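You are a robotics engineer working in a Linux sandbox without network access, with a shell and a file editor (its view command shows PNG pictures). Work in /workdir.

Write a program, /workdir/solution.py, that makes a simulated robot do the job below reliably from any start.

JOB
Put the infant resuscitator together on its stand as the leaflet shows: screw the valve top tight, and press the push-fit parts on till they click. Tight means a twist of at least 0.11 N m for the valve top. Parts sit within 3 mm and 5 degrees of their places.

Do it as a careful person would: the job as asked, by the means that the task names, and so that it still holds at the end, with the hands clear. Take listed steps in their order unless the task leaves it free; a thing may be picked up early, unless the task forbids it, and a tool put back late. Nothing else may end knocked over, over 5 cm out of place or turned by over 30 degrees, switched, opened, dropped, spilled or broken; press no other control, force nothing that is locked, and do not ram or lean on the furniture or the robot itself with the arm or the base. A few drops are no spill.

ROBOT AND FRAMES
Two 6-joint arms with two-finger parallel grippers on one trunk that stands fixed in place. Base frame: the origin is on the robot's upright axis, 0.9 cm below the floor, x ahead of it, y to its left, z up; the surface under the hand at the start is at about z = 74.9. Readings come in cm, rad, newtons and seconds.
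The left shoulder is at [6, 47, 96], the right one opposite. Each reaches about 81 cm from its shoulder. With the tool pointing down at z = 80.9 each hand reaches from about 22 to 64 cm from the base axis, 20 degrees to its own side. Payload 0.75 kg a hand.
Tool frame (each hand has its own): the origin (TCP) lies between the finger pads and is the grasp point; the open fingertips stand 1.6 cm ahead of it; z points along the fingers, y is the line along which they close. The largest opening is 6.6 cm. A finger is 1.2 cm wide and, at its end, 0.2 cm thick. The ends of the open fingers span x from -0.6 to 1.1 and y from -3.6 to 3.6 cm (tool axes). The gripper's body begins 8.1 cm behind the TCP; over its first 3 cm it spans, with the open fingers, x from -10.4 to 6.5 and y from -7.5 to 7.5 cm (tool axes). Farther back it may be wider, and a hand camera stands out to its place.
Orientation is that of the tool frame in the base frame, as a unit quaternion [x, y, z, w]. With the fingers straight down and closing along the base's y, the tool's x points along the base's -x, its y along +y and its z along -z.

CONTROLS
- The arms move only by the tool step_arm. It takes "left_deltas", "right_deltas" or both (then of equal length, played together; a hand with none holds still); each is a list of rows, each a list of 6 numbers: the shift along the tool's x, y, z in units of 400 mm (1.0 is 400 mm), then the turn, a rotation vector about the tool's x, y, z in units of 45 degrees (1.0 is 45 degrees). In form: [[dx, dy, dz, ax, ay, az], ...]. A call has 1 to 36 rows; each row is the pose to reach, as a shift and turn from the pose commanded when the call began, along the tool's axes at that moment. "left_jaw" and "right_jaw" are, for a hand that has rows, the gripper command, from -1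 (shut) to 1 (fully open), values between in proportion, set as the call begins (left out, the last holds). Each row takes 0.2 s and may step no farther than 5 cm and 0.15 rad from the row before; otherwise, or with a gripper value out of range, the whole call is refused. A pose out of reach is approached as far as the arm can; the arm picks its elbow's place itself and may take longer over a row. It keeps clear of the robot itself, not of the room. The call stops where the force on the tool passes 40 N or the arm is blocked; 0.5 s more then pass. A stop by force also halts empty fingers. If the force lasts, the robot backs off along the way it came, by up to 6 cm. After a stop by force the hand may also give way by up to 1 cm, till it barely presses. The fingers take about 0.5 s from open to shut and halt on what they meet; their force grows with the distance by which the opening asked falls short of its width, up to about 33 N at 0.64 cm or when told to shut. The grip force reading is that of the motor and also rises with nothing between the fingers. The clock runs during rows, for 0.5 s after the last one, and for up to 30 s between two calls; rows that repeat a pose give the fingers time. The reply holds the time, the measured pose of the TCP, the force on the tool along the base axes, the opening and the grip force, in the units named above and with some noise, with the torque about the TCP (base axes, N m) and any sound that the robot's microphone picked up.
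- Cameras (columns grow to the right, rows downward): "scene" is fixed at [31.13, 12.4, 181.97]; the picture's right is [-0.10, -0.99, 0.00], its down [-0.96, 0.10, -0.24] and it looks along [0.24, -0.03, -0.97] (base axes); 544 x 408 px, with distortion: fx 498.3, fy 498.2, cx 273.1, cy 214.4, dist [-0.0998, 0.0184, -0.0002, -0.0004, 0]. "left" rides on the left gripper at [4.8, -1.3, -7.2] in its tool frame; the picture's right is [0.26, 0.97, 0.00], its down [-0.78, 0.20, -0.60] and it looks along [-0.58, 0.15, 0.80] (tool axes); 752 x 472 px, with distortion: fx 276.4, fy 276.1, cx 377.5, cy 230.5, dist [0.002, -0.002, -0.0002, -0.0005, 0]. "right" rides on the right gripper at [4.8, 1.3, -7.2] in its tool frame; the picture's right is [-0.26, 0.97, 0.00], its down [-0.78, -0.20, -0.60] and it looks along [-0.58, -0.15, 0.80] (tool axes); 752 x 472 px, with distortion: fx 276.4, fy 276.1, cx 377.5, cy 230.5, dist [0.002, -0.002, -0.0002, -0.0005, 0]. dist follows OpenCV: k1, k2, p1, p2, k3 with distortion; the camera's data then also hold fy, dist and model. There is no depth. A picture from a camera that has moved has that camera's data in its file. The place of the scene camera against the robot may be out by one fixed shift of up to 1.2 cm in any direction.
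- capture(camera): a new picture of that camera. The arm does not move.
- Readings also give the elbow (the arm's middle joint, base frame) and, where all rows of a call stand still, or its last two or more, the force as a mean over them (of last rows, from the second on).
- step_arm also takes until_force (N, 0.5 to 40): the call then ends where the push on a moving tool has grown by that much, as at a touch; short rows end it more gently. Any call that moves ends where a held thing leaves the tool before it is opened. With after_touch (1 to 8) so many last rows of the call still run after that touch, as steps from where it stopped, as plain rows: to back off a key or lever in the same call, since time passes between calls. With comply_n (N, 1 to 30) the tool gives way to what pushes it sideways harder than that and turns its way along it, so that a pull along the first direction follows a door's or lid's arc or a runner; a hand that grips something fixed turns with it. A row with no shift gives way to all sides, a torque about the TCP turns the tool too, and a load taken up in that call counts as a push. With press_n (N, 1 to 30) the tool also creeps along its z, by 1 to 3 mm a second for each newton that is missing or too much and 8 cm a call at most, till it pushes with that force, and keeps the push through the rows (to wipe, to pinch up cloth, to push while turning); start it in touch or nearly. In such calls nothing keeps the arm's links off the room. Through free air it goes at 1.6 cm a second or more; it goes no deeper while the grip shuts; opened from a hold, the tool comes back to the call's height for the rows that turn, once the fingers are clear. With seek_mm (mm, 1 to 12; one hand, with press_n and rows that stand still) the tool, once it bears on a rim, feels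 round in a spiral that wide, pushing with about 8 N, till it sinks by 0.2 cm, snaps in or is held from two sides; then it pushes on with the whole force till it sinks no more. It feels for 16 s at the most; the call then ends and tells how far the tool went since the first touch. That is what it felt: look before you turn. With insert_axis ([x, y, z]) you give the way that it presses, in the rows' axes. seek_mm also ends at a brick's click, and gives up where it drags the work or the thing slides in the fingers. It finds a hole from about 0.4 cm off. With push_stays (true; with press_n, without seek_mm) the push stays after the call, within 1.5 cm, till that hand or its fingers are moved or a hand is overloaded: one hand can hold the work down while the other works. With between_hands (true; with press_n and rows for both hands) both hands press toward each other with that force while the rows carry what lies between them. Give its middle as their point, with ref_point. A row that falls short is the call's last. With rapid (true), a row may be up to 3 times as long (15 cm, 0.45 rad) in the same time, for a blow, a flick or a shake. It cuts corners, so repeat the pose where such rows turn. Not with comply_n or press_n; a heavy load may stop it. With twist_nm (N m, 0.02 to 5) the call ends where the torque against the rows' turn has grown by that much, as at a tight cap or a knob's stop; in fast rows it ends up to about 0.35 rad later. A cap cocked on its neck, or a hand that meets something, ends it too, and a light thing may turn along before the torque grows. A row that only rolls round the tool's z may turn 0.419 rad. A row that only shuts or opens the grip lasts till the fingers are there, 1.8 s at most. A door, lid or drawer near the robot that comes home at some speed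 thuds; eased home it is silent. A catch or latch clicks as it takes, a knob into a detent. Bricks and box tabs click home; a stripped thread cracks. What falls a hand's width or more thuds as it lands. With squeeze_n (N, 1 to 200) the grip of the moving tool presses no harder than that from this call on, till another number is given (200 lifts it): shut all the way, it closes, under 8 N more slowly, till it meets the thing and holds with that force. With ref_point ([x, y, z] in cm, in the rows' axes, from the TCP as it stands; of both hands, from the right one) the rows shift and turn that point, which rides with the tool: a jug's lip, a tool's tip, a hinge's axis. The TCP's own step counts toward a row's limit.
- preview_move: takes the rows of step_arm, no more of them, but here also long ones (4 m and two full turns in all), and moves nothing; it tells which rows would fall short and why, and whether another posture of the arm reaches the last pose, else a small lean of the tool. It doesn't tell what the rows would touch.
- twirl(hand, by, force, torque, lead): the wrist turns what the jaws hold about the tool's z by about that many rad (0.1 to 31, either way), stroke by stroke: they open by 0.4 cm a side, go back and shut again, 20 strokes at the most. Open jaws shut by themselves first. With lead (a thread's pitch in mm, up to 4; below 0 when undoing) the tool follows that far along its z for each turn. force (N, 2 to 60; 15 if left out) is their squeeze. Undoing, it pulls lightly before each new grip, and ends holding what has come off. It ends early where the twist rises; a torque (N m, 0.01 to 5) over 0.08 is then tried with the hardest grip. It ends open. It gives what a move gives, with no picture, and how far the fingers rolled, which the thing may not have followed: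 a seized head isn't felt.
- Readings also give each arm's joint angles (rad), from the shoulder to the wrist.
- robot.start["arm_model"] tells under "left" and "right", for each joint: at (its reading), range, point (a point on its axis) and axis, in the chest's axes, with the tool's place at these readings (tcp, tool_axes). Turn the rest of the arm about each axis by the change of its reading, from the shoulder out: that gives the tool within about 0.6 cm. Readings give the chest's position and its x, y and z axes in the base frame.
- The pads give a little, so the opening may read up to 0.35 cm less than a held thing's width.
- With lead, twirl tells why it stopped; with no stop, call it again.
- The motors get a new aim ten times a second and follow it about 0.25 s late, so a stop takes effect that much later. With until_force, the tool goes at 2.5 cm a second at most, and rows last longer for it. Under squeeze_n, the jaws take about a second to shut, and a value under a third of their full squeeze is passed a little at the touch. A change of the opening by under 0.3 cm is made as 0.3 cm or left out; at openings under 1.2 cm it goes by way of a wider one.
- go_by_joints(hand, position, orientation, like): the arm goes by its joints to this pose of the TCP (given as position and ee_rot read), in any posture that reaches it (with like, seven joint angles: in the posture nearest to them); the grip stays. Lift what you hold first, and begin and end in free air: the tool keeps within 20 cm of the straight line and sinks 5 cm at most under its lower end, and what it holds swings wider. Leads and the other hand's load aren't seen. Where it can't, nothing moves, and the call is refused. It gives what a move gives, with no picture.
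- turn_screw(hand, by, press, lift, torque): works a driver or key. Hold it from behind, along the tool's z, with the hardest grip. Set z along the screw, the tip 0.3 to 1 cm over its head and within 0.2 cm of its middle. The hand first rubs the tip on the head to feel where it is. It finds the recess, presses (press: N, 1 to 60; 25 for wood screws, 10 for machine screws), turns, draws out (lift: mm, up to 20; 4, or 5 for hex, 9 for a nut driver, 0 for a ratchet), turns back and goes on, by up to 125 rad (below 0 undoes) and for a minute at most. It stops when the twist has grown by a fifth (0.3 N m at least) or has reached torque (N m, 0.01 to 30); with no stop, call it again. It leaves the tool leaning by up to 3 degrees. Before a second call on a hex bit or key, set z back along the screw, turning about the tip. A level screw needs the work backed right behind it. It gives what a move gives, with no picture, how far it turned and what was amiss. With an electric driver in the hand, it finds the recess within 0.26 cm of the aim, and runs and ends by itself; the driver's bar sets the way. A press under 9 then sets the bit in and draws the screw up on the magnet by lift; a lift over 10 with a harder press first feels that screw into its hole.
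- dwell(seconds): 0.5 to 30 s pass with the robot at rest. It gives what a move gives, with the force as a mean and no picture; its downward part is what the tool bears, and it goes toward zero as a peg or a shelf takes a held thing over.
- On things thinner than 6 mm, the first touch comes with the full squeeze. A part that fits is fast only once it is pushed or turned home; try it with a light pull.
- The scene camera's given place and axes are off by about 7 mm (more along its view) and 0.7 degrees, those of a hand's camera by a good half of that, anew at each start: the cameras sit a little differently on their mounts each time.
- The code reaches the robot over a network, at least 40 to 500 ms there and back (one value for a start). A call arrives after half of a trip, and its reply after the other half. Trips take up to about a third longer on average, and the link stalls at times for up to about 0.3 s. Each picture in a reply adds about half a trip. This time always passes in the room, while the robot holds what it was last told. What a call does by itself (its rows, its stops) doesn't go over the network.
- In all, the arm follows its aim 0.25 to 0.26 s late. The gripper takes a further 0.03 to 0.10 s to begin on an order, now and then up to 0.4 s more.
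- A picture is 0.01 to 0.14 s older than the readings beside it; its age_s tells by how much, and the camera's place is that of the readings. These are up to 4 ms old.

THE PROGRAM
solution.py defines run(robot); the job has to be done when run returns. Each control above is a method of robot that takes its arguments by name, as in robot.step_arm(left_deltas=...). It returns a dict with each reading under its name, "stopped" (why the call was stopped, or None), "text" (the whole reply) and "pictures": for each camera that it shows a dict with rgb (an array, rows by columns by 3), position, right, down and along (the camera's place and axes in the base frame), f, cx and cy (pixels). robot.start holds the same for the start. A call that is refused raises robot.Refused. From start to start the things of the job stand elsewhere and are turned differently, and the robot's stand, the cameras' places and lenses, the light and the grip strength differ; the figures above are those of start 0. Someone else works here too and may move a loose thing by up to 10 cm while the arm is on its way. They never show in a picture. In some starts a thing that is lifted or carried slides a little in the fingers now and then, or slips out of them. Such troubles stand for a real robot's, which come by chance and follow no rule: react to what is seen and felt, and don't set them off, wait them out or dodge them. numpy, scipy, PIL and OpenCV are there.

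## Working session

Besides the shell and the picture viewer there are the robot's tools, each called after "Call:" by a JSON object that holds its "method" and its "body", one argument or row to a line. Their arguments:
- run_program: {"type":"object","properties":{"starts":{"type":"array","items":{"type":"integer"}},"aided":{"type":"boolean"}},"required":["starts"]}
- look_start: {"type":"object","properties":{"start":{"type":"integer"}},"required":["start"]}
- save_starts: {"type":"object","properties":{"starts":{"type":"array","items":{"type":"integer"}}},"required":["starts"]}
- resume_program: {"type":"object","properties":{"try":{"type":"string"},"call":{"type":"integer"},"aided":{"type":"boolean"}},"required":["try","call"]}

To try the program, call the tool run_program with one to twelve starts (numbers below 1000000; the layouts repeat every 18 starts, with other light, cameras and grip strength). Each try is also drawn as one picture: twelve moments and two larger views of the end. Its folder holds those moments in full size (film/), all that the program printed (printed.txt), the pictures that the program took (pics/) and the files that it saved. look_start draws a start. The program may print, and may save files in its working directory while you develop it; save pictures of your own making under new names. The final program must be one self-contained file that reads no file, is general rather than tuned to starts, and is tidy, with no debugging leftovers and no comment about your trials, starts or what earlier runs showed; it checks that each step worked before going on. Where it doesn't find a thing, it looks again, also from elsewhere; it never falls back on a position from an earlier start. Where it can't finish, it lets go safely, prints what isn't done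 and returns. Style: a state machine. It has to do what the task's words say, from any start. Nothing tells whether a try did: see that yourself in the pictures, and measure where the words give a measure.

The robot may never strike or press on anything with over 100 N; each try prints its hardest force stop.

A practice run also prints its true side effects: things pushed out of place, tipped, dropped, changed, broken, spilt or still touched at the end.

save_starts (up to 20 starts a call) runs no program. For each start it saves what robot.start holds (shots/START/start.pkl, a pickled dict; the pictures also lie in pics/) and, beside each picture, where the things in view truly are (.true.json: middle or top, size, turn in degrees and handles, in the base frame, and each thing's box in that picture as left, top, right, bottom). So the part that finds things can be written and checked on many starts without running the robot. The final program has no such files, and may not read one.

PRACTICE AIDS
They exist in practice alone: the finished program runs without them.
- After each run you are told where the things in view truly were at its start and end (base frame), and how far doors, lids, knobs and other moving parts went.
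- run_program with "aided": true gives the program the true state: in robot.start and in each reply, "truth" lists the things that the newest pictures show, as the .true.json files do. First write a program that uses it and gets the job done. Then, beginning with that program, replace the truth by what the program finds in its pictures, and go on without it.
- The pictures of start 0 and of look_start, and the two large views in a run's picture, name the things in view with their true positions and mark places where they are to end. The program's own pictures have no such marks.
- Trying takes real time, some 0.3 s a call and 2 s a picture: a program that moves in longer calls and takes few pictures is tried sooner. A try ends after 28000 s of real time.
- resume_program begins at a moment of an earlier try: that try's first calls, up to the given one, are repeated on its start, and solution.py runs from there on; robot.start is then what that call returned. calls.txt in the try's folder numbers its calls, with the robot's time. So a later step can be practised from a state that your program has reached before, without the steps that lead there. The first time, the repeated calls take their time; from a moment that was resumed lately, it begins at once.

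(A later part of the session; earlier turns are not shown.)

```bash
cd /workdir && cat src/c_*.py src/d_*.py
```

```text
# ---------------------------------------------------------------------------------------------
# The arms
# ---------------------------------------------------------------------------------------------

OPEN = 6.6
STIFFNESS = np.array([80, 280, 250, 90, 140, 12]) * 100.0        # of the joints, N cm a rad
FRICTION = np.array([2, 12.5, 7, 3.5, 3, 1.5]) / 1000           # by how much a moving joint trails its aim
LEVERS = np.array([55, 50, 35, 15, 22, 8])                       # about how far each joint swings the gripper, cm a rad
# Cuts through a finger: z, least x, most x, inner y, outer y at the least x and at the most x.
FINGER = [(1.6, -0.224, 0.746, 0.0, 0.165, 0.165), (-2.5, -1.683, 1.562, 0.398, 1.6, 1.979),
          (-3.6, -2.1, 2.0, 0.5, 2.0, 2.9), (-4.8, -2.5, 2.2, 0.6, 2.4, 3.1), (-6.5, -2.6, 2.0, 0.8, 2.6, 2.6),
          (-9.0, -2.6, 2.2, 0.8, 3.0, 3.0)]


def finger_piece(cuts, gap, side, margin=0.0):
    corners = [(x, side * (y + gap / 2), z) for z, x0, x1, inner, outer0, outer1 in cuts
               for x, y in ((x0, inner), (x1, inner), (x0, outer0), (x1, outer1))]
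    return Hull(corners, margin)


class Trouble(Exception):
    """A step did not work."""


class Arm:
    """One arm: its geometry, its last readings and its motion.

    Joint angles are those of the right arm; the left one's are mirrored to match.  The motors are
    aimed past the wanted angles by the lag that friction and weight were last seen to cause.
    """

    def __init__(self, link, side):
        self.link, self.side = link, side
        self.mirror = np.array([-1, 1, 1, -1, 1, -1]) if side == "left" else np.ones(6)
        model = link.reply["arm_model"][side]
        shoulder, elbow, wrist = np.array(model["point"])[[1, 3, 5]]
        self.shoulder = shoulder + link.reply["chest position"]
        self.upper, self.fore, self.hand = norm(elbow - shoulder), norm(wrist - elbow), norm(model["tcp"] - wrist)
        self.q = self.canonical(model["at"])
        self.crook = wrap(np.arctan2((elbow - shoulder) @ spin(Z, self.q[0])[:3, 0], (elbow - shoulder)[2]) - self.q[1])
        self.low, self.high = np.delete(model["range"], 2, 0).T + [[0.15], [-0.15]]
        self.low[2] = self.crook + 0.22
        self.aim, self.way = self.q.copy(), np.zeros(6)
        self.trim, self.friction, self.urge = np.zeros(6), FRICTION.copy(), np.zeros(6)
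        self.gap, self.grip_force = link.reply[side + "_finger_gap"], 0.0

    def canonical(self, angles):
        return np.delete(angles, 2) * self.mirror

    def read(self, reply):
        """Takes in a reply; the position is given more finely than the angles and refines them."""
        q = self.canonical(reply[self.side + "_joint angles"])
        rates = self.rates(q)[:3]
        miss = reply[self.side + "_position"] - self.fk(q)[:3, 3]
        q += (rates.T @ np.linalg.solve(rates @ rates.T + 400 * np.eye(3), miss)).clip(-6e-4, 6e-4)
        self.q, self.way = q, (self.way + (q - self.q) / 0.002).clip(-1, 1)
        self.gap, self.grip_force = reply[self.side + "_finger_gap"], reply[self.side + "_grasp_force"]

    def links(self, q):
        """The frame after each joint, and the tool's."""
        q = np.moveaxis(q, -1, 0)
        return list(itertools.accumulate([
            shift(*self.shoulder) @ spin(Z, q[0]),
            spin(Y, q[1] + self.crook),
            shift(z=self.upper) @ spin(Y, q[2] - self.crook - np.pi / 2),
            shift(x=self.fore) @ spin(X, q[3]),
            spin(Y, q[4]),
            spin(X, q[5]),
            shift(x=self.hand) @ LYING], np.matmul))

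    def fk(self, q):
        return self.links(q)[-1]

    def rates(self, q, point=None):
        """How each joint shifts a point that rides with the tool (else the TCP), and turns the tool."""
        links = np.array(self.links(q))
        axes = links[np.arange(6), :3, [Z, Y, Y, X, Y, X]]
        point = links[-1, :3, 3] if point is None else point
        return np.hstack([np.cross(axes, point - links[:6, :3, 3]), axes]).T

    def ik(self, pose, like):
        """Joint angles for tool poses, with the wrist flipped the way that is nearer to like."""
        x, y, z = np.moveaxis(pose[..., :3, 3] - self.hand * pose[..., :3, 2] - self.shoulder, -1, 0)
        span = x * x + y * y + z * z
        bend = np.arccos(((span - self.upper ** 2 - self.fore ** 2) / (2 * self.upper * self.fore)).clip(-1, 1))
        rise = np.arctan2(self.fore * np.sin(bend), self.upper + self.fore * np.cos(bend))
        waist, upper = np.arctan2(y, x), np.arctan2(np.hypot(x, y), z) - rise
        w = spin(Y, np.pi / 2 - upper - bend) @ spin(Z, -waist) @ pose @ LYING.T
        q = np.stack([waist, upper - self.crook, bend + self.crook, np.arctan2(w[..., 1, 0], -w[..., 2, 0]),
                      np.arccos(w[..., 0, 0].clip(-1, 1)), np.arctan2(w[..., 0, 1], w[..., 0, 2])], -1)
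        flipped = wrap(q * [1, 1, 1, 1, -1, 1] + np.pi * np.array([0, 0, 0, 1, 0, 1]))
        return np.where(norm(flipped - like, axis=-1, keepdims=True) < norm(q - like, axis=-1, keepdims=True),
                        flipped, q)

    def anchor(self):
        """Makes the pose that rows count from a known one, by going to where the tool is."""
        pose = self.fk(self.q)
        aim = self.q.copy()
        self.link.call("go_by_joints", hand=self.side, position=pose[:3, 3].tolist(),
                       orientation=Rotation.from_matrix(pose[:3, :3]).as_quat().tolist(),
                       like=np.insert(aim * self.mirror, 2, 0).tolist())
        self.aim = aim

    def drive(self, aims, jaw=None, **options):
        """Aims the motors at each of these joint angles in turn; returns why it was stopped, if it was."""
        if jaw is not None:
            options[self.side + "_jaw"] = float(np.clip(2 * jaw / OPEN - 1, -1, 1))
        steps = []
        for a, b in zip([self.aim, *aims], aims):
            step = between(self.fk(a), self.fk(b))
            steps += list(np.linspace(a, b, int(max(norm(step[:3]) / 4.8, norm(step[3:]) / 0.144)) + 2)[1:])
        for part in np.array_split(np.array(steps), (len(steps) + 35) // 36):
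            start = self.fk(self.aim)
            rows = [(between(start, pose) / np.repeat([40, np.pi / 4], 3)).tolist() for pose in self.fk(part)]
            reply = self.link.call("step_arm", **{self.side + "_deltas": rows}, **options)
            stopped = reply["stopped"] or ("out of reach" if "out of reach" in reply["text"] else None)
            if stopped:
                self.aim = self.q.copy()
                return stopped
            self.aim = part[-1].copy()
        return None

    def glide(self, aim, rows=3):
        return self.drive(np.linspace(self.aim, aim, rows + 1)[1:])

    def sag(self, q):
        """By how much the motors must be aimed off to stand at q, friction aside."""
        forearm = np.sin(q[1] + q[2])
        return self.trim - np.array([0, 0.0115 * np.sin(q[1] + self.crook) + 0.011 * forearm, 0.011 * forearm, 0, 0.001, 0])

    def follow(self, path, pace=1.0, free=True, **options):
        """Moves along a path of joint angles, easing in and out; in free air the miss trims the aim."""
        path = np.vstack([self.q, path])
        steps = np.abs(np.diff(path, axis=0))
        rows = np.maximum(steps @ LEVERS / 4.2, steps.sum(1) / 0.135) / pace
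        count = int(1.25 * rows.sum()) + 2
        speed = np.minimum(np.minimum(np.arange(count) + 1, count - np.arange(count)), max(0.2 * count, 1))
        along = np.cumsum(speed) / speed.sum() * rows.sum()
        aims, last = [], self.q
        for q in np.stack([np.interp(along, np.r_[0, rows.cumsum()], joint) for joint in path.T], 1):
            moving = np.abs(q - last) > 0.25 * FRICTION
            self.urge = np.where(moving, np.sign(q - last), self.urge)
            last = np.where(moving, q, last)
            aims.append(q + self.sag(q) + self.urge * self.friction)
        stopped = self.drive(aims + aims[-1:], **options)
        if stopped:
            raise Trouble(f"the {self.side} arm was stopped: {stopped}")
        if free:
            miss = (path[-1] - self.q).clip(-0.01, 0.01)
            self.trim = (self.trim + 0.3 * miss).clip(-0.025, 0.025)
            self.friction += 0.15 * miss * self.urge * (np.abs(path[-1] - path[-2]) > 0.008)
            self.friction = self.friction.clip(0.4 * FRICTION, 1.8 * FRICTION)

    def set_jaw(self, opening, squeeze=200.0):
        stopped = self.drive([self.aim] * (5 if squeeze >= 30 else 12), jaw=opening, squeeze_n=squeeze)
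        if stopped:
            self.drive([self.aim] * 8, jaw=opening, squeeze_n=squeeze)


class Link:
    """The calls to the robot; keeps both arms' readings up to date and notes what is heard."""

    def __init__(self, robot):
        self.robot, self.reply, self.heard = robot, robot.start, ""
        self.arms = [Arm(self, "left"), Arm(self, "right")]

    def call(self, name, **arguments):
        try:
            self.reply = getattr(self.robot, name)(**arguments)
        except self.robot.Refused as refusal:
            raise Trouble(f"{name} was refused: {refusal}") from refusal
        self.heard += str(self.reply.get("heard", ""))
        for arm in self.arms:
            arm.read(self.reply)
        return self.reply

    def picture(self, camera):
        return self.robot.capture(camera=camera)["pictures"][camera]


# ---------------------------------------------------------------------------------------------
# Where things truly are: one least-squares estimate over the arms' errors and the things' poses
# ---------------------------------------------------------------------------------------------

PLAY = np.array([1.2, 1.5, 1.5, 2.0, 2.0, 3.0]) / 1000         # what is left unexplained of a joint's angle


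class Unknown:
    """Six numbers that are being estimated."""

    def __init__(self):
        self.value = np.zeros(6)


def locate(chain):
    """The pose at the end of a chain of links, and how each unknown on the way moves it."""
    pose, effects = np.eye(4), []
    for link in chain:
        pose = link.carry(pose, effects)
    return pose, effects


@dataclass
class Offset:
    """A link that is known but for a small change between its two halves."""
    before: np.ndarray
    unknown: Unknown
    after: np.ndarray

    def carry(self, pose, effects):
        pose = pose @ self.before
        moved = pose @ change(self.unknown.value)
        pose[:3, 3] = moved[:3, 3]
        effects.append((self.unknown, adjoint(pose)))
        return moved @ self.after


@dataclass
class Posture:
    """The link from the base to a tool: the angles read, plus unknown errors, each times a factor."""
    arm: Arm
    q: np.ndarray
    errors: list

    def error(self):
        return sum(unknown.value * factor for unknown, factor in self.errors)

    def carry(self, pose, effects):
        q = self.q + self.error()
        rates = self.arm.rates(q, np.zeros(3))
        effects += [(unknown, rates * factor) for unknown, factor in self.errors]
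        return pose @ self.arm.fk(q)


@dataclass
class Sighting:
    """A thing seen from a camera: root @ (change from pose) should equal target."""
    camera: tuple
    thing: tuple
    pose: np.ndarray
    root: np.ndarray
    target: np.ndarray


class Estimate:
    """Solves for all unknowns from the latest sightings; older ones are folded into a Gaussian prior."""
    KEPT = 24

    def __init__(self):
        self.slots, self.current, self.sightings = {}, {}, []
        self.info, self.pull, self.covariance = np.zeros((0, 0)), np.zeros(0), np.zeros((0, 0))

    def new(self, owner, spread, carry_over=0.0):
        """A fresh unknown, which takes the place of the owner's last one and may take after it."""
        unknown, size = Unknown(), len(self.pull)
        self.slots[unknown] = slice(size, size + 6)
        self.info, self.pull = np.pad(self.info, (0, 6)), np.pad(self.pull, (0, 6))
        follows = np.zeros((6, size))
        if carry_over:
            follows[:, self.slots[self.current[owner]]] = carry_over * np.eye(6)
            unknown.value = carry_over * self.current[owner].value
        variance = np.square(spread) * (1 - carry_over ** 2)
        rows = np.hstack([-follows, np.eye(6)])
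        self.info += rows.T / variance @ rows
        shared = follows @ self.covariance
        self.covariance = np.block([[self.covariance, shared.T], [shared, shared @ follows.T + np.diag(variance)]])
        self.current[owner] = unknown
        return unknown

    def relative(self, camera, thing):
        """A thing's pose in a camera's frame, and how all unknowns change it, in the thing's axes."""
        (eye, moves_eye), (pose, moves_thing) = locate(camera), locate(thing)
        rates = np.zeros((6, len(self.pull)))
        for sign, effects in ((-1, moves_eye), (1, moves_thing)):
            for unknown, effect in effects:
                rates[:, self.slots[unknown]] += sign * effect
        return inv(eye) @ pose, adjoint(inv(pose)) @ rates

    def equations(self, sightings):
        values = np.concatenate([unknown.value for unknown in self.slots])
        rows, right = [], []
        for sighting in sightings:
            pose, rates = self.relative(sighting.camera, sighting.thing)
            miss = sighting.target - sighting.root @ between(sighting.pose, pose)
            trust = 1.0 if sighting is self.fresh else (1 + miss @ miss / 16) ** -0.5
            rows.append(trust * sighting.root @ rates)
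            right.append(trust * miss + rows[-1] @ values)
        rows = np.vstack(rows)
        return self.info + rows.T @ rows, self.pull + rows.T @ np.concatenate(right)

    def add(self, sighting):
        self.sightings.append(sighting)
        for self.fresh in (sighting, None):
            info, pull = self.equations(self.sightings)
            values = np.linalg.solve(info, pull)
            for unknown, slot in self.slots.items():
                unknown.value = values[slot]
        self.covariance = np.linalg.inv(info)

    def tidy(self):
        """Folds old sightings into the prior and drops the unknowns that nothing refers to any more."""
        if len(self.sightings) <= self.KEPT:
            return
        self.info, self.pull = self.equations(self.sightings[:-self.KEPT])
        self.sightings = self.sightings[-self.KEPT:]
        used = set(self.current.values())
        for sighting in self.sightings:
            used.update(unknown for unknown, _ in locate(sighting.camera)[1] + locate(sighting.thing)[1])
        keep = np.repeat([unknown in used for unknown in self.slots], 6)
        passed_on = np.linalg.solve(self.info[~keep][:, ~keep], self.info[~keep][:, keep]).T
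        self.pull = self.pull[keep] - passed_on @ self.pull[~keep]
        self.info = self.info[keep][:, keep] - passed_on @ self.info[~keep][:, keep]
        self.covariance = self.covariance[keep][:, keep]
        alive = [unknown for unknown in self.slots if unknown in used]
        self.slots = {unknown: slice(6 * i, 6 * i + 6) for i, unknown in enumerate(alive)}


class Thing:
    """Something with an estimated pose on a parent: the table, a tool or another thing."""

    def __init__(self, estimate, kind, parent, pose, spread):
        self.estimate, self.kind = estimate, kind
        self.settle(parent, pose, spread)

    def settle(self, parent, pose, spread):
        """Takes it to be at this pose on the parent, give or take the spread along the parent's axes."""
        pivot = shift(*put(pose, self.kind.centre if self.kind else np.zeros(3)))
        self.parent, self.link = parent, Offset(pivot, self.estimate.new(self, spread), inv(pivot) @ pose)

    def loosen(self, spread, parent=None):
        """It may have moved by about so much, and may now ride on something else."""
        parent = parent or self.parent
        self.settle(parent, self.pose_on(parent), spread)

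    def chain(self):
        return (self.parent.chain() if self.parent else ()) + (self.link,)

    @property
    def pose(self):
        return locate(self.chain())[0]

    @property
    def centre(self):
        return put(self.pose, self.kind.centre)

    def pose_on(self, other):
        return inv(other.pose) @ self.pose


class Tool:
    """An arm's true tool frame: the joints have fixed offsets, flex under weight, backlash and play."""

    def __init__(self, estimate, arm):
        self.estimate, self.arm = estimate, arm
        self.offsets = estimate.new((arm.side, "offsets"), [0.015, 0.015, 0.015, 0.035, 0.035, 0.035])
        self.flex = estimate.new((arm.side, "flex"), np.full(6, 0.005))
        self.backlash = estimate.new((arm.side, "backlash"), np.full(6, 0.0015))
        self.play, self.play_at = estimate.new(self, PLAY), arm.q

    def posture(self, q):
        weight = -self.arm.rates(q, put(self.arm.fk(q), [-2, 0, -11]))[2] / [1, 40, 30, 9, 9, 2]
        return Posture(self.arm, q, [(self.offsets, 1), (self.flex, weight), (self.backlash, self.arm.way),
                                     (self.play, self.likeness(q))])

    def likeness(self, q):
        return np.exp(-np.abs(q - self.play_at).max() / 0.3)

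    def renew_play(self):
        if np.abs(self.arm.q - self.play_at).max() > 0.0015:
            self.play = self.estimate.new(self, PLAY, 0.93 * self.likeness(self.arm.q))
            self.play_at = self.arm.q

    def chain(self):
        return (self.posture(self.arm.q),)

    @property
    def pose(self):
        return locate(self.chain())[0]

    @property
    def q(self):
        return self.arm.q + self.posture(self.arm.q).error()

    def as_read(self, q):
        """What the joints will read when they truly stand at q."""
        return q - self.posture(q - self.offsets.value).error()
```

```bash
cd /workdir && cat src/e_*.py src/f_*.py
```

```text
# ---------------------------------------------------------------------------------------------
# Fitting a known shape to the edges in a picture
# ---------------------------------------------------------------------------------------------

DIRECTIONS = 12


def camera_pose(data):
    pose = shift(*data["position"])
    pose[:3, :3] = Rotation.from_matrix(np.array([data["right"], data["down"], data["along"]]).T).as_matrix()
    return pose


class Picture:
    """One picture, with its lens and the chain of links that led to its camera."""

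    def __init__(self, data, camera):
        self.data, self.camera, self.chain = data, camera, camera.chain()
        self.rgb = np.asarray(data["rgb"], np.float32)
        self.f = data["f"]
        self.size = np.array(self.rgb.shape[1::-1])
        self.edge_maps = None

    @property
    def pose(self):
        return locate(self.chain)[0]

    def pixels(self, points):
        """Where points, given in the camera's frame, show."""
        k1, k2, p1, p2, _ = self.data["dist"]
        depth = np.maximum(points[..., 2], 0.01)
        x, y = points[..., 0] / depth, points[..., 1] / depth
        rr = np.minimum(x * x + y * y, 3.0)
        gain = 1 + k1 * rr + k2 * rr * rr + 2 * np.clip(p1 * y + p2 * x, -0.01, 0.01)
        return np.stack([self.f * (x * gain + p2 * rr) + self.data["cx"],
                         self.data["fy"] * (y * gain + p1 * rr) + self.data["cy"]], -1)

    def inside(self, pixels):
        return ((pixels > 4) & (pixels < self.size - 5)).all(-1)

    def colours(self, pixels):
        return cv2.remap(self.rgb, pixels.astype(np.float32), None, cv2.INTER_CUBIC, borderMode=cv2.BORDER_REPLICATE)

    def edges_across(self, pixels, normals, reach):
        """Along each pixel's normal: the offsets of the edges there, and how much each is to be believed."""
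        offsets = np.arange(-reach - 1, reach + 1.01, 0.5)
        spots = pixels[:, None] + offsets[:, None] * normals[:, None]
        sideways = normals[:, None, ::-1] * [-1.2, 1.2]
        line = sum(self.colours(spots + k * sideways) for k in (-1, 0, 1)) / 3
        slope = 12 * norm(line[:, 2:] - line[:, :-2], axis=2) / np.sqrt(line[:, 1:-1].mean(2).clip(0) + 30)
        left, middle, right = slope[:, :-2], slope[:, 1:-1], slope[:, 2:]
        peak = (middle > left) & (middle >= right)
        strength = middle * peak
        belief = strength ** 2 / (strength ** 2 + 100) * (0.4 + 0.6 * strength / (strength.max(1)[:, None] + 1e-6))
        return offsets[2:-2] + 0.25 * peak * (right - left) / np.maximum(2 * middle - left - right, 1e-6), belief

    def edges_by_direction(self):
        """For each of a few directions, how much of an edge each pixel has across it."""
        if self.edge_maps is None:
            smooth = cv2.GaussianBlur(self.rgb, (0, 0), 0.8)
            gain = 1.5 / np.sqrt(smooth.mean(2, keepdims=True) + 30)
            gx, gy = cv2.Sobel(smooth, -1, 1, 0) * gain, cv2.Sobel(smooth, -1, 0, 1) * gain
            xx, xy, yy = (gx * gx).sum(2), (gx * gy).sum(2), (gy * gy).sum(2)
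            total = xx + yy + 1e-6
            strength = np.sqrt(total) / (np.sqrt(total) + 6)
            t = (2 * np.pi * np.arange(DIRECTIONS) / DIRECTIONS).astype(np.float32)[:, None, None]
            share = 0.5 + np.cos(t) * ((xx - yy) / 2 / total) + np.sin(t) * (xy / total)
            self.edge_maps = np.square(np.square(share)) * share * strength
        return self.edge_maps


class Outline:
    """The edges of a shape as a picture should show them, if the shape has this pose in the camera's frame.

    Screens are whatever else may hide it: pairs of solids and their pose in the camera's frame.
    """

    def __init__(self, picture, kind, pose, screens=(), spacing=2.0):
        self.picture, self.pose = picture, pose
        eye = inv(pose)[:3, 3]
        step = spacing * norm(eye - kind.centre) / picture.f
        points, ways, rim = (np.concatenate(a) for a in zip(*(solid.edges(eye, step) for solid in kind.solids)))
        keep = visible(points, eye, kind.solids)
        whole = keep.sum()
        keep &= picture.inside(picture.pixels(put(pose, points)))
        for solids, place in screens:
            keep[keep] = visible(put(inv(place) @ pose, points[keep]), inv(place)[:3, 3], solids)
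        self.share = keep.sum() / max(whole, 1)
        self.points, rim = points[keep], rim[keep]
        self.pixels = picture.pixels(put(pose, self.points))
        self.normals = unit(picture.pixels(put(pose, self.points + 0.01 * ways[keep])) - self.pixels)[:, ::-1] * [1, -1]
        i, j = cKDTree(self.pixels).query_pairs(2.6, output_type="ndarray").T
        beside = np.abs(((self.pixels[i] - self.pixels[j]) * self.normals[i]).sum(1)) > 0.45
        beside &= np.abs((self.normals[i] * self.normals[j]).sum(1)) > 0.9
        crowded = np.isin(np.arange(len(rim)), np.r_[i[beside], j[beside]])
        self.weights = np.where(crowded, np.where(rim, 0.4, 0.025), np.where(rim, 1.0, 0.5))
        self.enough = self.weights.sum() > 6

    def rates(self):
        """How far each point moves across its edge, in pixels, as the pose changes."""
        moved = [self.picture.pixels(put(self.pose @ change(1e-4 * six), self.points)) for six in np.eye(6)]
        return ((np.array(moved) - self.pixels) * self.normals).sum(2).T * 1e4

    def slide(self, reach):
        """How well the outline lies on edges for each shift in the picture of up to reach pixels."""
        side = 2 * reach + 1
        score = np.zeros((side, side), np.float32)
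        if not self.enough:
            return score
        maps = self.picture.edges_by_direction()
        pixels = np.rint(self.pixels).astype(int)
        low, high = pixels.min(0) - reach, pixels.max(0) + reach + 1
        first, last = low.clip(0), np.minimum(high, self.picture.size)
        maps = np.pad(maps[:, first[1]:last[1], first[0]:last[0]],
                      [(0, 0)] + [(first[k] - low[k], high[k] - last[k]) for k in (1, 0)])
        ways = np.rint(np.arctan2(self.normals[:, 1], self.normals[:, 0]) / np.pi * DIRECTIONS).astype(int)
        for (x, y), way, weight in zip(pixels - low - reach, ways % DIRECTIONS, self.weights.astype(np.float32)):
            score += weight * maps[way, y:y + side, x:x + side]
        return score / self.weights.sum()


@dataclass
class Fit:
    """A pose in the camera's frame, the share of its edges that were found, and the equations they give."""
    pose: np.ndarray
    quality: float = 0.0
    share: float = 0.0
    info: np.ndarray = None
    pull: np.ndarray = None

    @property
    def seen(self):
        return self.quality > 0.45


def swung(picture, kind, pose, pixels):
    """The pose, swung round the camera so that the thing shows so many pixels farther on."""
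    centre = put(pose, kind.centre)
    moved = centre + np.r_[pixels, 0] * centre[2] / picture.f
    return change(np.r_[0, 0, 0, np.cross(unit(centre), unit(moved))]) @ pose


def snap(picture, kind, pose, expected, doubt, screens, widths=(2.5, 1.5, 1.0, 0.7)):
    """Draws a pose onto the nearest edges, in ever narrower bands; doubt is the covariance of the expected pose."""
    prior = np.linalg.inv(doubt)
    for width in widths:
        outline = Outline(picture, kind, pose, screens)
        if not outline.enough:
            return Fit(pose, share=outline.share)
        offsets, belief = picture.edges_across(outline.pixels, outline.normals, np.ceil(2 * width + 1))
        rates, step, rows = outline.rates(), np.zeros(6), np.arange(len(offsets))
        weights = outline.weights / outline.weights.sum()
        worth = min(outline.weights.sum() / 3, 24) / (0.5 * width) ** 2
        astray = between(expected, pose)
        for _ in range(5):
            misses = offsets - (rates @ step)[:, None]
            likely = belief * np.exp(-0.5 * (misses / width) ** 2)
            best = likely.argmax(1)
            found = weights * likely[rows, best]
            info, pull = worth * (rates.T * found) @ rates, worth * (rates.T * found) @ misses[rows, best]
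            more = np.linalg.solve(info + prior / width ** 2, pull - prior / width ** 2 @ (astray + step))
            step += more
        pose = pose @ change(step)
    return Fit(pose, found.sum(), outline.share, info, pull - info @ more)


def track(picture, kind, expected, doubt, screens):
    """The best fit near an expected pose, searching as widely as the doubt about it asks for."""
    outline = Outline(picture, kind, expected, screens, 3.0)
    if not outline.enough:
        return Fit(expected, share=outline.share)
    rates = outline.rates()
    blur = np.sqrt(((rates @ doubt) * rates).sum(1).max())
    fits = [snap(picture, kind, expected, expected, doubt, screens, (2.5, 1.5, 1.0, 0.7) if blur > 1.2 else (1.2, 0.7))]
    if not kind.round and doubt[5, 5] > 0.03 ** 2:
        turns = fits[0].pose @ spin(Z, np.arange(-1, 1.01, 0.1) * min(3 * np.sqrt(doubt[5, 5]), 0.6))
        start = max(turns, key=lambda pose: Outline(picture, kind, pose, screens, 4.0).slide(1).max())
        fits.append(snap(picture, kind, start, expected, doubt, screens, (4.0, 2.5, 1.5, 1.0, 0.7)))
    if blur > 1.5:
        reach = int(min(3 * blur + 1, 70))
        y, x = np.mgrid[-reach:reach + 1, -reach:reach + 1]
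        score = cv2.GaussianBlur(outline.slide(reach), (0, 0), 0.8) * (1 - 0.15 * (x * x + y * y) / reach ** 2)
        for _ in range(3):
            best = np.unravel_index(score.argmax(), score.shape)
            start = swung(picture, kind, expected, [x[best], y[best]])
            fits.append(snap(picture, kind, start, expected, doubt, screens, (4.0, 2.5, 1.5, 1.0, 0.7)))
            score[np.hypot(x - x[best], y - y[best]) < 5] = 0
            if max(fit.quality for fit in fits) > 0.6:
                break
    return max(fits, key=lambda fit: fit.quality)


def as_sighting(fit, picture, kind, chain):
    """A fit's equations, weakened by what soft edges and small faults of the shape leave in doubt."""
    radius = kind.solids[0].size
    sight = kind.centre - inv(fit.pose)[:3, 3]
    depth = sight * np.hypot(0.25 * norm(sight) / picture.f, 0.015) / radius
    floor = np.diag([0.015 ** 2] * 3 + [(0.015 / kind.size) ** 2] * 3)
    floor[:3, :3] += np.outer(depth, depth)
    about = adjoint(shift(*kind.centre))
    weaken = np.linalg.inv(np.eye(6) + fit.info @ about @ floor @ about.T)
    root = np.linalg.cholesky(weaken @ fit.info + 1e-4 * np.eye(6))
    return Sighting(picture.chain, chain, fit.pose, root.T, np.linalg.solve(root, weaken @ fit.pull))


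# ---------------------------------------------------------------------------------------------
# The robot's picture of its surroundings
# ---------------------------------------------------------------------------------------------

FIXED = 1e-3
GRIPPER_BODY = [block((-2.7, 2.7), (-7.5, 7.5), (-12.5, -8.5), 0.2), block((-12, -3), (-2.6, 2.6), (-15, -10), 0.2),
                block((-3, 3), (-3.5, 3.5), (-22, -12.5), 0.2)]
UPPER_ARM, FOREARM = [block((-8, 3), (-4, 4), (0, 33))], [block((-3, 32), (-4, 4), (-3.5, 3.5))]
LOOKOUTS = [(0.0, -0.1, 1.8, 0, 0.5, 0), (0.45, -0.1, 1.8, 0, 0.5, 0), (0.95, -0.1, 1.8, 0, 0.5, 0),
            (0.75, 0.3, 1.15, 0, 0.55, 0), (0.2, 0.3, 1.15, 0, 0.55, 0)]
AROUND = unit([v for v in itertools.product((-1, 0, 1), repeat=3) if any(v)])


@functools.lru_cache(64)
def fingers(gap, margin):
    return [finger_piece(FINGER[a:b], gap, side, margin) for side in (-1, 1) for a, b in ((0, 2), (1, 5), (4, 6))]


class Fingertip(Hull):
    """The end of a finger; only its silhouette short of the cut is a true edge."""

    def edges(self, eye, step):
        points, ways, rim = super().edges(eye, step)
        keep = rim & (points[:, 2] > FINGER[1][0] + 0.1)
        return points[keep], ways[keep], rim[keep]


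class World:
    """The table, the things on it and the hands, as far as the pictures have shown them."""

    def __init__(self, link):
        self.link, self.estimate = link, Estimate()
        self.hands = [Hand(self, arm) for arm in link.arms]
        pictures = link.reply["pictures"]
        self.cameras = {"scene": Thing(self.estimate, None, None, camera_pose(pictures["scene"]), [1.0] * 3 + [0.01] * 3)}
        for hand in self.hands:
            mount = inv(hand.arm.fk(hand.arm.q)) @ camera_pose(pictures[hand.side])
            self.cameras[hand.side] = Thing(self.estimate, None, hand, mount, [0.35, 0.3, 0.45] + [0.004] * 3)
        self.table = Thing(self.estimate, None, None, shift(z=74.0), [FIXED, FIXED, 1.2, 5e-4, 5e-4, 1e-4])
        self.things, self.furniture = {}, []
        self.edge = None        # a frame on the table's front edge, with x pointing inward

    def near(self, point, distance, *but):
        return [thing for thing in self.things.values() if thing not in but and norm(thing.centre - point) < distance]

    def inland(self, spots):
        """How far places are from the table's front edge."""
        return (spots[..., :2] - self.edge[:2, 3]) @ self.edge[:2, 0]

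    def floor(self, spots):
        """The height of the table, or of a tray, at these places."""
        spots = np.asarray(spots)
        in_tray = [(np.abs((spots[..., :2] - tray.pose[:2, 3]) @ tray.pose[:2, :2]) < (11.8, 10.8)).all(-1)
                   for tray in self.furniture if tray.kind is TRAY]
        return np.full(spots.shape[:-1], self.table.pose[2, 3]) + MAT * np.any(in_tray, 0)

    def free_spots(self, hand, room):
        """Places to set something down with that much room round it, the handiest first."""
        spots = np.stack(grid(np.arange(20.0, 70, 3), np.arange(-60.0, 61, 3)), 1)
        spots = np.c_[spots, self.floor(spots)]
        cloud = [put(thing.pose, np.vstack(thing.kind.skins[thing.kind is TRAY:]))[:, :2]
                 for thing in [*self.things.values(), *self.furniture] if thing.parent is not hand]
        free = np.minimum(cKDTree(np.vstack(cloud)).query(spots[:, :2])[0], self.inland(spots) - 4)
        cost = (np.abs(norm((spots - hand.arm.shoulder)[:, :2], axis=1) - 52) + 0.2 * norm(spots - hand.pose[:3, 3], axis=1)
                + 10 * (room - free).clip(0) - 10 * (spots[:, 2] - self.table.pose[2, 3]))
        return spots[cost.argsort()]

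    def look(self, camera):
        self.estimate.tidy()
        for hand in self.hands:
            hand.renew_play()
        return Picture(self.link.picture(camera), self.cameras[camera])

    def screens(self, picture, but=None):
        """All that may hide a thing in this picture."""
        back, found = inv(picture.pose), []
        for hand in self.hands:
            links = hand.arm.links(hand.q)
            if picture.camera.parent is hand:
                found.append((fingers(hand.arm.gap, 0.09), back @ links[6]))
            else:
                found += [(fingers(hand.arm.gap, 0.2) + GRIPPER_BODY, back @ links[6]),
                          (UPPER_ARM, back @ links[1]), (FOREARM, back @ links[2])]
        return found + [(thing.kind.solids, back @ thing.pose) for thing in self.things.values() if thing is not but]

    def expect(self, picture, thing):
        """A thing's pose in a picture's camera frame, and the covariance of that."""
        pose, rates = self.estimate.relative(picture.chain, thing.chain())
        return pose, rates @ self.estimate.covariance @ rates.T + np.diag([0.03 ** 2] * 3 + [0.002 ** 2] * 3)

    def measure(self, picture, thing):
        """Fits a thing to a picture; if it is there, the estimate takes that in."""
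        fit = track(picture, thing.kind, *self.expect(picture, thing), self.screens(picture, thing))
        if fit.seen:
            self.estimate.add(as_sighting(fit, picture, thing.kind, thing.chain()))
        return fit

    def measure_fingers(self, picture, hand):
        """Finds how a hand's camera sits, from the open fingers in its picture."""
        tips = Kind("fingers", [Fingertip(finger_piece(FINGER[:2], hand.arm.gap, side).corners) for side in (-1, 1)])
        expected, doubt = self.expect(picture, hand)
        outline = Outline(picture, tips, expected, spacing=6.0)
        shifts = np.stack(grid(*[np.arange(-1.3, 1.31, 0.1)] * 3), 1)
        pixels = picture.pixels(put(expected, outline.points + shifts[:, None]))
        light, dark = (np.log(picture.colours(pixels + k * outline.normals).mean(2).clip(0) + 20) for k in (3, -3))
        start = expected @ shift(*shifts[np.sqrt(np.abs(light - dark)).mean(1).argmax()])
        fit = snap(picture, tips, start, expected, doubt, (), (4.0, 2.5, 1.5, 1.0, 0.7))
        if fit.quality > 0.7:
            self.estimate.add(as_sighting(fit, picture, tips, hand.chain()))
        return fit.quality > 0.7

    def lay_on_table(self, kind, pose, spread):
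        """Notes a thing that rests on the table or in a tray, near this pose in the base frame."""
        turn = FIXED if kind.round and abs(pose[2, 2]) > 0.99 else 0.15
        return Thing(self.estimate, kind, self.table, inv(self.table.pose) @ pose, [*spread, 0.002, 0.002, turn])


class Space:
    """What one hand has to keep clear of at this moment."""

    def __init__(self, hand, ignore=(), also=(), bare=None):
        world = hand.world
        self.hand, self.floor = hand, world.table.pose[2, 3]
        things = [thing for thing in [*world.things.values(), *world.furniture] if thing not in ignore]
        self.load = [put(thing.pose_on(hand), thing.kind.skin[::9]) for thing in things if thing.parent is hand]
        cloud = [put(thing.pose, thing.kind.skin) for thing in things if thing.parent is not hand]
        cloud += [put(bare.pose, skin) for skin in bare.kind.skins[1:]] if bare else []
        for q, gap in [(hand.other.q, hand.other.arm.gap), *also]:
            centres, radii = hand.other.balls(q, gap)
            cloud.append((centres[:, None] + radii[:, None, None] * AROUND).reshape(-1, 3))
        self.cloud = cKDTree(np.vstack(cloud))

    def clearance(self, q, gap):
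        centres, radii = self.hand.balls(q, gap, self.load)
        from_things = self.cloud.query(centres, distance_upper_bound=8)[0]
        from_trunk = np.maximum(centres[..., 0] - 17, centres[..., 2] - 88)
        return (np.minimum(np.minimum(from_things, from_trunk), centres[..., 2] - self.floor) - radii).min(-1)

    def cost(self, q, gap):
        """How awkward postures are; infinite for those out of reach or in collision."""
        arm = self.hand.arm
        room = np.minimum(q - arm.low, arm.high - q)
        able = room.min(-1) > 0
        clear = np.full(able.shape, -1.0)
        clear[able] = self.clearance(q[able], gap)
        cost = (np.exp(-room.clip(0) / 0.25).sum(-1) + np.exp(-np.abs(q[..., 4]) / 0.25) + np.exp(-clear.clip(0) / 0.5)
                + 0.15 * np.abs(np.sin(q[..., 3])) + 0.03 * np.abs(q[..., 5]) + 0.05 * np.abs(q[..., 3]))
        return np.where(clear > 0, cost, np.inf)

    def postures(self, poses, gap, *on_the_way):
        """For each tool pose the better posture and its cost: the worst of it and of the poses on the way to it."""
        best, least = 0.0, np.full(len(poses), np.inf)
        for wrist in ([0, 0, 0, 0, 900, 0], [0, 0, 0, 0, -900, 0]):
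            q = self.hand.arm.ik(poses, np.array(wrist))
            cost = np.where(np.abs(q[:, 3]) < 2.0, 0.0, np.inf)
            for others in (poses, *on_the_way):
                left = np.isfinite(cost)
                there = self.hand.arm.ik(others[left], q[left])
                swing = np.abs(there - q[left]).max(1)
                cost[left] = np.maximum(cost[left], self.cost(there, gap) + swing ** 2)
            best, least = np.where((cost < least)[:, None], q, best), np.minimum(cost, least)
        return best, least

    def from_above(self, poses, gap, rise):
        return self.postures(poses, gap, shift(z=rise) @ poses, shift(z=rise / 2.5) @ poses)


class Hand(Tool):
    """Moves a tool to true poses, clear of what is known to be around."""

    def __init__(self, world, arm):
        super().__init__(world.estimate, arm)
        self.world, self.side = world, arm.side
        self.outward = 1 if arm.side == "left" else -1
        self.rest = np.array([0.0, -0.35, 1.95, 0.0, 1.3, 0.0])

    @property
    def other(self):
        return next(hand for hand in self.world.hands if hand is not self)

    def look(self):
        return self.world.look(self.side)

    def balls(self, q, gap, load=()):
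        """Centres and radii of balls that cover the forearm, the gripper and its load, with a margin."""
        cuts = np.array(FINGER)[::-1]
        balls = [(x, y, -10.4, 3.0) for x in (-1, 1) for y in (-6, -3, 0, 3, 6)]
        balls += [(-5, 0, -12.5, 3.5), (-8.5, 0, -12.3, 4.6), (5.3, -1.4 * self.outward, -7.8, 2.2)]
        balls += [(0, 0, z, 4.8) for z in (-14, -17, -20)]
        for z in (1.35, 0.7, -0.2, -1.3, -2.7, -4.6, -6.8):
            x0, x1, inner, _, outer = (np.interp(z, cuts[:, 0], column) for column in cuts.T[1:])
            r = max((outer - inner) / 2, 0.22)
            balls += [(x, side * (gap + inner + outer) / 2, z, r + 0.08 * (1.6 - z))
                      for x in np.linspace(x0 + r, x1 - r, 3) for side in (-1, 1)]
        balls = np.array(balls + [(*point, 0.4) for points in load for point in points])
        links = self.arm.links(q)
        forearm = np.outer(np.linspace(0, 25, 6), [1, 0, 0])
        centres = [points @ np.swapaxes(link[..., :3, :3], -1, -2) + link[..., None, :3, 3]
                   for points, link in ((balls[:, :3], links[6]), (forearm, links[2]))]
        return np.concatenate(centres, -2), np.r_[balls[:, 3], np.full(len(forearm), 5.5)]

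    def travel(self, goal, pace=1.0, jaw=None):
        """Goes to a posture by the shortest of a few ways that is clear."""
        space, start = Space(self), self.q
        ups = []
        for q in (start, goal):
            inward = -spin(Z, q[0])[:3, 0]
            raised = [self.arm.ik(shift(*up * UP + back * inward) @ self.arm.fk(q), q)
                      for up, back in ((5, 2), (12, 6), (3, 12), (22, 14))]
            ups.append([[]] + [[via] for via in raised if ((via > self.arm.low) & (via < self.arm.high)).all()])
        folded = [np.r_[q[0], self.rest[1:]] for q in (start, goal)]
        ways = [np.array([start, *a, *middle, *b, goal]) for a in ups[0] for b in ups[1] for middle in ([], folded)]
        ways.sort(key=lambda way: (np.abs(np.diff(way, axis=0)) @ LEVERS).sum())
        gaps = {self.arm.gap, self.arm.gap if jaw is None else jaw}
        for wanted in (1.5, 0.3):
            for way in ways:
                along = np.r_[0, (np.abs(np.diff(way, axis=0)) @ LEVERS).cumsum()]
                at = np.linspace(0, along[-1], int(along[-1] / 2) + 2)
                path = np.stack([np.interp(at, along, joint) for joint in way.T], 1)
                clear = np.min([space.clearance(path, gap) for gap in gaps], 0)
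                needed = np.minimum(np.minimum(clear[0] + 0.03 * at, clear[-1] + 0.03 * at[::-1]) - 0.15, wanted)
                if (clear >= needed).all():
                    return self.arm.follow([self.as_read(q) for q in way[1:]], pace, jaw=jaw)
        raise Trouble(f"no clear way for the {self.side} arm")

    def park(self):
        if np.abs(self.q - self.rest).max() > 0.1:
            self.travel(self.rest)

    def line(self, pose, pace=0.3, **options):
        """Goes straight to a pose."""
        q, start = self.q, self.pose
        step = between(start, pose)
        path = []
        for share in np.linspace(0, 1, int(norm(step * np.repeat([0.7, 10], 3))) + 2)[1:]:
            q = self.arm.ik(start @ change(share * step), q)
            if (q < self.arm.low - 0.12).any() or (q > self.arm.high + 0.07).any():
                raise Trouble(f"out of the {self.side} arm's reach")
            path.append(self.as_read(q))
        self.arm.follow(path, pace, **options)

    def withdraw(self):
        """Draws the open fingers off what they are round, by the easiest way that does not brush it."""
        angle = np.radians(np.arange(-90, 91, 15))
        far = np.array([[1.5], [3.0], [4.5]])
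        poses = self.pose @ shift(far * np.sin(angle), 0, -far * np.cos(angle))
        q = self.arm.ik(poses, self.q)
        room = np.minimum(q - self.arm.low, self.arm.high - q).min(-1)
        cost = np.exp(-room / 0.05) + np.exp(-Space(self).clearance(q, self.arm.gap) / 0.3) + ((q - self.q) ** 2).max(-1)
        self.line(poses[-1, (cost.sum(0) + 0.5 * angle ** 2 - 0.15 * poses[-1, :, 2, 3]).argmin()])

    def correct(self, pose, point=TIP, tolerance=0.08, free=True):
        """Brings a point of the tool right above or below its place in a pose, mostly by the wrist."""
        ease, behind = np.array([0.7, 0.3, 0.6, 4.0, 4.0, 0.0]), np.zeros(6)
        for _ in range(4):
            at = put(self.pose, point)
            miss = (put(pose, point) - at)[:2]
            if norm(miss) < tolerance:
                break
            rates = self.arm.rates(self.q, at)[:2] * ease
            q = self.arm.q + ease * (rates.T @ np.linalg.solve(rates @ rates.T + 50 * np.eye(2), miss))
            self.arm.follow([q + behind], 0.15, free)
            behind += 0.0 if free else 0.3 * (q - self.arm.q)

    def arrive(self, pose, point=TIP):
        """Goes to a pose close by, in as many steps as it takes for a point of the tool to be there."""
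        self.line(shift(z=0.1) @ pose, 0.15)
        for _ in range(3):
            if abs(put(pose, point)[2] - put(self.pose, point)[2]) < 0.12:
                break
            self.line(pose, 0.15)
        self.correct(pose, point)

    def press(self, pose, point, most):
        """Pushes down toward a pose, ever harder, until something clicks; tells whether it did."""
        for force in [4, *np.arange(4, most, 3), most]:
            above = put(self.pose, point)[2] - put(pose, point)[2]
            if "snap" in self.arm.link.heard or above < -0.6:
                break
            if self.arm.drive([self.bearing(shift(z=above) @ pose, -force * UP, point)] * 3):
                break
        dbg('press', force, put(self.pose, point) - put(pose, point), self.arm.link.reply[self.side + '_ft_force'])
        return "snap" in self.arm.link.heard

    def bearing(self, pose, force, point=TIP):
        """Where to aim the motors so that the tool stands at a pose and pushes with a force at a point of it."""
        q = self.as_read(self.arm.ik(pose, self.q))
        load = force @ self.arm.rates(q, put(self.arm.fk(q), point))[:3]
        return q + self.arm.sag(q) + self.arm.urge * self.arm.friction + load / STIFFNESS

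    def relax(self):
        """Stops pushing, without moving."""
        self.arm.urge = np.zeros(6)
        self.arm.glide(self.bearing(self.pose, -1.5 * UP))

    def get_clear(self):
        """Lets go of whatever is between the fingers and goes to rest."""
        if Space(self).clearance(self.q, self.arm.gap) < 2:
            self.arm.set_jaw(min(self.arm.gap + 1.5, OPEN))
            self.withdraw()
        self.park()

    def view(self, point, distance=18.0, elevation=0.9, bearing=0.0, also=()):
        """Points the camera at a place: from about that far and high, and that much round from the arm's line."""
        camera = self.world.cameras[self.side].pose_on(self)[:3, 3]
        far, high, round_by, ahead = grid([0, 3, 6, 10, 16, 24], [-0.45, -0.3, -0.15, 0, 0.15, 0.3],
                                          [-0.6, -0.3, 0, 0.3, 0.6], [0.25, 0.6, 0.85])
        ray = unit(np.stack([-np.sin(ahead), np.full(len(far), 0.15 * self.outward), np.cos(ahead)], 1))
        x, y, _ = point - self.arm.shoulder
        poses = (shift(*point) @ pointing(np.arctan2(y, x) + bearing + round_by, np.pi / 2 - elevation - high - ahead)
                 @ shift(*-(camera + ray * (distance + far)[:, None]).T))
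        q, cost = Space(self, also=also).postures(poses, OPEN, shift(z=-1.5) @ poses)
        cost += 0.07 * far + 4 * high ** 2 + 0.8 * round_by ** 2
        if np.isinf(cost.min()):
            raise Trouble(f"the {self.side} camera cannot be brought to see {np.round(point)}")
        self.travel(q[cost.argmin()], jaw=OPEN)
```

```bash
cd /workdir && cat dev/harness.py dev/cfg.py lg dev/show.py dev/ed.py
```

```text
"""dev wrapper: records calls, checkpoints states, logs errors against truth. Config in /workdir/dev/cfg.py"""
import main, lib, pickle, os, time, glob, traceback, importlib
from main import *
np.set_printoptions(precision=2,suppress=True,linewidth=220)
NAMES={'stand':'resuscitator stand','bag':'resuscitator bag'}
KINDS={k.name:k for k in vars(main).values() if isinstance(k,Kind)}
Kind.__reduce__=lambda s:(kind_named,(s.name,))
def kind_named(n): return KINDS[n]
Link.__getstate__=lambda s:{k:(v if k!='reply' else {a:b for a,b in v.items() if a!='pictures'}) for k,v in s.__dict__.items() if k!='robot'}
class G: truth={};f=None;rec=None;pic=0;t0=0;job=None;k=0
def log(*a): print(G.rec.n-1,*a,file=G.f,flush=True)
main.print=lambda *a:(log('PRINT',*a),print(*a))
main.dbg=lambda *a:log('   dbg',*[np.round(x,2) if isinstance(x,float) else x for x in a])
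main.truth=lambda k:(lambda t:t and '%s %s yaw %d tilt %d'%(k.name,t['centre'],t['yaw'],t['tilt']))(tr(k))
def tcentre(kind,t): return np.array([{'valve body':2,'exhaust diverter':.55}.get(kind.name,0),0,t['size'][2]/2])
def tr(kind): return G.truth.get(NAMES.get(kind.name,kind.name))
def truepose(kind,t):
    R=spin(Z,np.radians(t['yaw'])+{'exhaust diverter':np.pi,'leaflet':np.pi/2}.get(kind.name,0))@spin(Y,np.radians(t['tilt']))
    return shift(*t['centre'])@R@shift(*-tcentre(kind,t))
def overlay(pic,kind,pose,screens,text,size=240):
    o=Outline(pic,kind,pose,screens,3.);cc=put(pose,kind.centre);c=pic.pixels(cc);h=max(kind.size*pic.f/max(cc[2],3)*1.15,16)
    im,M=lib.crop((255*(pic.rgb/255)**.75).astype(np.uint8),c,h,size)
    for p,w in zip(o.pixels@M[:,:2].T+M[:,2],o.weights): cv2.circle(im,tuple(int(v) for v in np.rint(p*8)),6,(255,0,255) if w>.3 else (255,255,0),-1,cv2.LINE_AA,3)
    if pic.camera.parent: im=im[::-1,::-1].copy()
    im[:14]//=3;cv2.putText(im,text,(2,11),0,.4,(255,255,255),1,cv2.LINE_AA);return im
_pic=Link.picture
def picture(self,camera):
    o=self.robot.capture(camera=camera);G.truth.update(lib.truth(o));G.cam=camera;return o['pictures'][camera]
Link.picture=picture
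_measure=World.measure
def measure(self,pic,thing,*a,**k):
    c0=thing.centre;fit=_measure(self,pic,thing,*a,**k);t=tr(thing.kind);P=thing.pose
    if fit.share>0.02:
        log('   see',G.cam,thing.kind.name,'q %.2f sh %.2f d %.0f'%(fit.quality,fit.share,norm(fit.pose[:3,3])),'moved',thing.centre-c0,*(('err',put(P,tcentre(thing.kind,t))-t['centre'],'tilt %.1f/%d'%(np.degrees(lean(P)),t['tilt'])) if t else ('tilt %.1f'%np.degrees(lean(P)),)))
        pickle.dump((G.rec.n-1,G.cam,thing.kind.name,fit.pose,fit.quality,fit.share,self.screens(pic,thing)),G.seen);G.seen.flush()
        G.k+=1;cv2.imwrite('fits/%04d_%04d.jpg'%(G.rec.n-1,G.k),overlay(pic,thing.kind,fit.pose,self.screens(pic,thing),'%d %s %s %.2f'%(G.rec.n-1,G.cam[0],thing.kind.name,fit.quality))[...,::-1])
    return fit
World.measure=measure
_call=Link.call
def call(self,name,**kw):
    o=_call(self,name,**kw)
    x=[l for l in o['text'].split('\n') if not l.startswith(('left_','right_','chest','time','right joints','left joints','stops so'))]
    if x:log('  !!',x)
    return o
Link.call=call
_jaw=Arm.set_jaw
def set_jaw(self,*a,**k):
    _jaw(self,*a,**k);log('   jaw',self.side,a,'gap',self.gap,'force',self.grip_force)
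Arm.set_jaw=set_jaw
_follow=Arm.follow
def follow(self,path,pace=1.,free=True,**k):
    q=self.q.copy();_follow(self,path,pace,free,**k)
    if free: print(self.side=='left' and 1 or 0,*q,*path[-1],*self.aim,*self.q,*self.urge,file=open('moves.txt','a'))
Arm.follow=follow
_line=Hand.line
def line(self,pose,*a,**k):
    r=_line(self,pose,*a,**k);log('   line',self.side,'miss',put(self.pose,TIP)-put(pose,TIP),'q',self.q,'dq',np.round(1000*(self.q-self.arm.ik(pose,self.q)),1),'lean %.0f'%np.degrees(np.pi-lean(pose)));return r
Hand.line=line
_step=Job.step
def step(self,state):
    n=G.rec.n-1;name=state.__name__
    log('STATE',name,self.kind.name if self.to_do else '','t %.0f cpu %.0f'%(self.link.reply['time_s'],time.process_time()-G.t0))
    pickle.dump((self,name,G.truth),open('ck/%04d_%s.pkl'%(n,name),'wb'))
    if G.cfg.stop(self,name): return None
    return _step(self,state)
Job.step=step
def find(w,pic,k):
    t=tr(k);z=w.table.pose[2,3]-tr(STAND)['foot_top_z'][0];P=shift(0,0,z)@truepose(k,t)
    if t['tilt']>10:
        c=shift(*put(P,k.centre));doubt=np.diag([1,1,1,.05,.05,.05])**2
        F=[(track(pic,k,inv(pic.pose)@c@spin(Z,a)@inv(c)@P,doubt,[]).quality,a) for a in YAWS];P=c@spin(Z,max(F)[1])@inv(c)@P if k is not LIMITER or max(F)[0]>.6 and pic.camera.parent else P
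    T=w.lay_on_table(k,P,[1,1,.02 if t['tilt']<2 else .2])
    if k is STAND and k in w.things: w.things[k].settle(w.table,T.pose_on(w.table),[1,1,.02,.002,.002,.1])
    else: w.things[k]=T
    log('   found',k.name,t['centre'],t['tilt']);return True
def find_again(w,pic,T):
    T.loosen([.3,.3,.03,.002,.002,FIXED if T.kind.round and lean(T.pose)<.1 else .1]);f=w.measure(pic,T)
    if not f.seen and f.share>.6: w.find(pic,T.kind);w.measure(pic,w.things[T.kind])
def find_all(self,pics):
    w=self.world;z0=tr(STAND)['foot_top_z'][0]
    w.table.settle(None,shift(z=z0+.3),[FIXED,FIXED,1,5e-4,5e-4,1e-4])
    for k in [STAND]+LEAFLET_ORDER: w.find(pics[2] if k is BAG else pics[0],k)
    for pic in pics:
        for k in (STAND,HOUSING,MASK,BODY,DIVERTER): w.measure(pic,self.things[k])
    for n,t in G.truth.items():
        k=TRAY if 'tray' in n else LEAFLET if 'leaf' in n else None
        if k:w.furniture.append(w.lay_on_table(k,shift(0,0,.3)@truepose(k,t),[.3,.3,.02]))
    w.edge=shift(x=29.5)
if not hasattr(World,'find'): Job.find_all=find_all;World.find=find;World.find_again=find_again;World.find_above=lambda *a:False
def run(robot,resume=None,rec=None):
    import cfg;G.cfg=cfg;G.t0=time.process_time()
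    for d in('fits','ck'):os.makedirs(d,exist_ok=True)
    G.f=open('log.txt','w');G.seen=open('seen.pkl','wb');G.rec=robot=rec or lib.Rec(robot)
    try:
        if resume or robot.start['time_s']>0:
            r,n,*nm=resume or cfg.RESUME
            job,name,G.truth=pickle.load(open(sorted(glob.glob(f'/workdir/runs/{r}*/ck/{n:04d}_{nm[0] if nm else ""}*.pkl'),key=os.path.getmtime)[0],'rb'));job.link.robot=robot;robot.n=n+1;G.job=job
            job.run(getattr(job,getattr(cfg,'STATE',None) or name))
        else:
            G.truth=lib.truth(robot.start);G.job=job=Job(robot);job.run(job.survey)
    except Exception:
        log(traceback.format_exc());print(traceback.format_exc()[-150:])
    log('END cpu %.0f'%(time.process_time()-G.t0))
from harness import *
RESUME=None
def stop(job,name): return name=='recover' and job.tries['recover',len(job.to_do)]>2
#!/bin/bash
# lg run [pattern]
grep -E "${2:-dbg|!!|STATE|jaw|Error|Trouble|File}" /workdir/runs/$1*/log.txt | cut -c1-${3:-200}
"show.py run first last [pattern] [max]: sheet of fit overlays"
import sys,glob,cv2,re,numpy as np
d=glob.glob(f'/workdir/runs/{sys.argv[1]}*')[0] if sys.argv[1]!='r' else '/tmp/replay'
a,b=int(sys.argv[2]),int(sys.argv[3]);pat=sys.argv[4] if len(sys.argv)>4 else '';m=int(sys.argv[5]) if len(sys.argv)>5 else 18
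L=[l for l in open(d+'/log.txt') if '   see ' in l]
F=[f for f,l in zip(sorted(glob.glob(d+'/fits/*')),L) if a<=int(l.split()[0])<=b and re.search(pat,l)]
if len(F)>m: F=[F[int(i)] for i in np.linspace(0,len(F)-1,m)]
I=[cv2.imread(f) for f in F];n=min(6,len(I))
while len(I)%n:I.append(I[0]*0)
cv2.imwrite('/workdir/view/a.png',np.vstack([np.hstack(I[i:i+n]) for i in range(0,len(I),n)]))
import re,glob
def sub(old,new,count=1):
    F=[f for f in glob.glob('/workdir/src/?_*.py')+['/workdir/dev/harness.py'] if old in open(f).read()]
    assert len(F)==1,(F,old);s=open(F[0]).read();assert count==0 or s.count(old)==count,(s.count(old),old);open(F[0],'w').write(s.replace(old,new))
def fn(file,name,new):
    "replace a def (with its decorators) in src/<file>_*.py"
    f=glob.glob(f'/workdir/src/{file}_*.py')[0];L=open(f).read().split('\n')
    I=[i for i,l in enumerate(L) if re.match(rf'\s*(def|class) {name}\b',l)];assert len(I)==1,(name,I)
    i=I[0];ind=len(L[i])-len(L[i].lstrip());j=i+1
    while j<len(L) and (not L[j].strip() or len(L[j])-len(L[j].lstrip())>ind):j+=1
    if new.strip():
        while not L[j-1].strip():j-=1
    while L[i-1].strip().startswith('@'):i-=1
    open(f,'w').write('\n'.join(L[:i]+(new.strip('\n').split('\n') if new.strip() else [])+L[j:]))
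```

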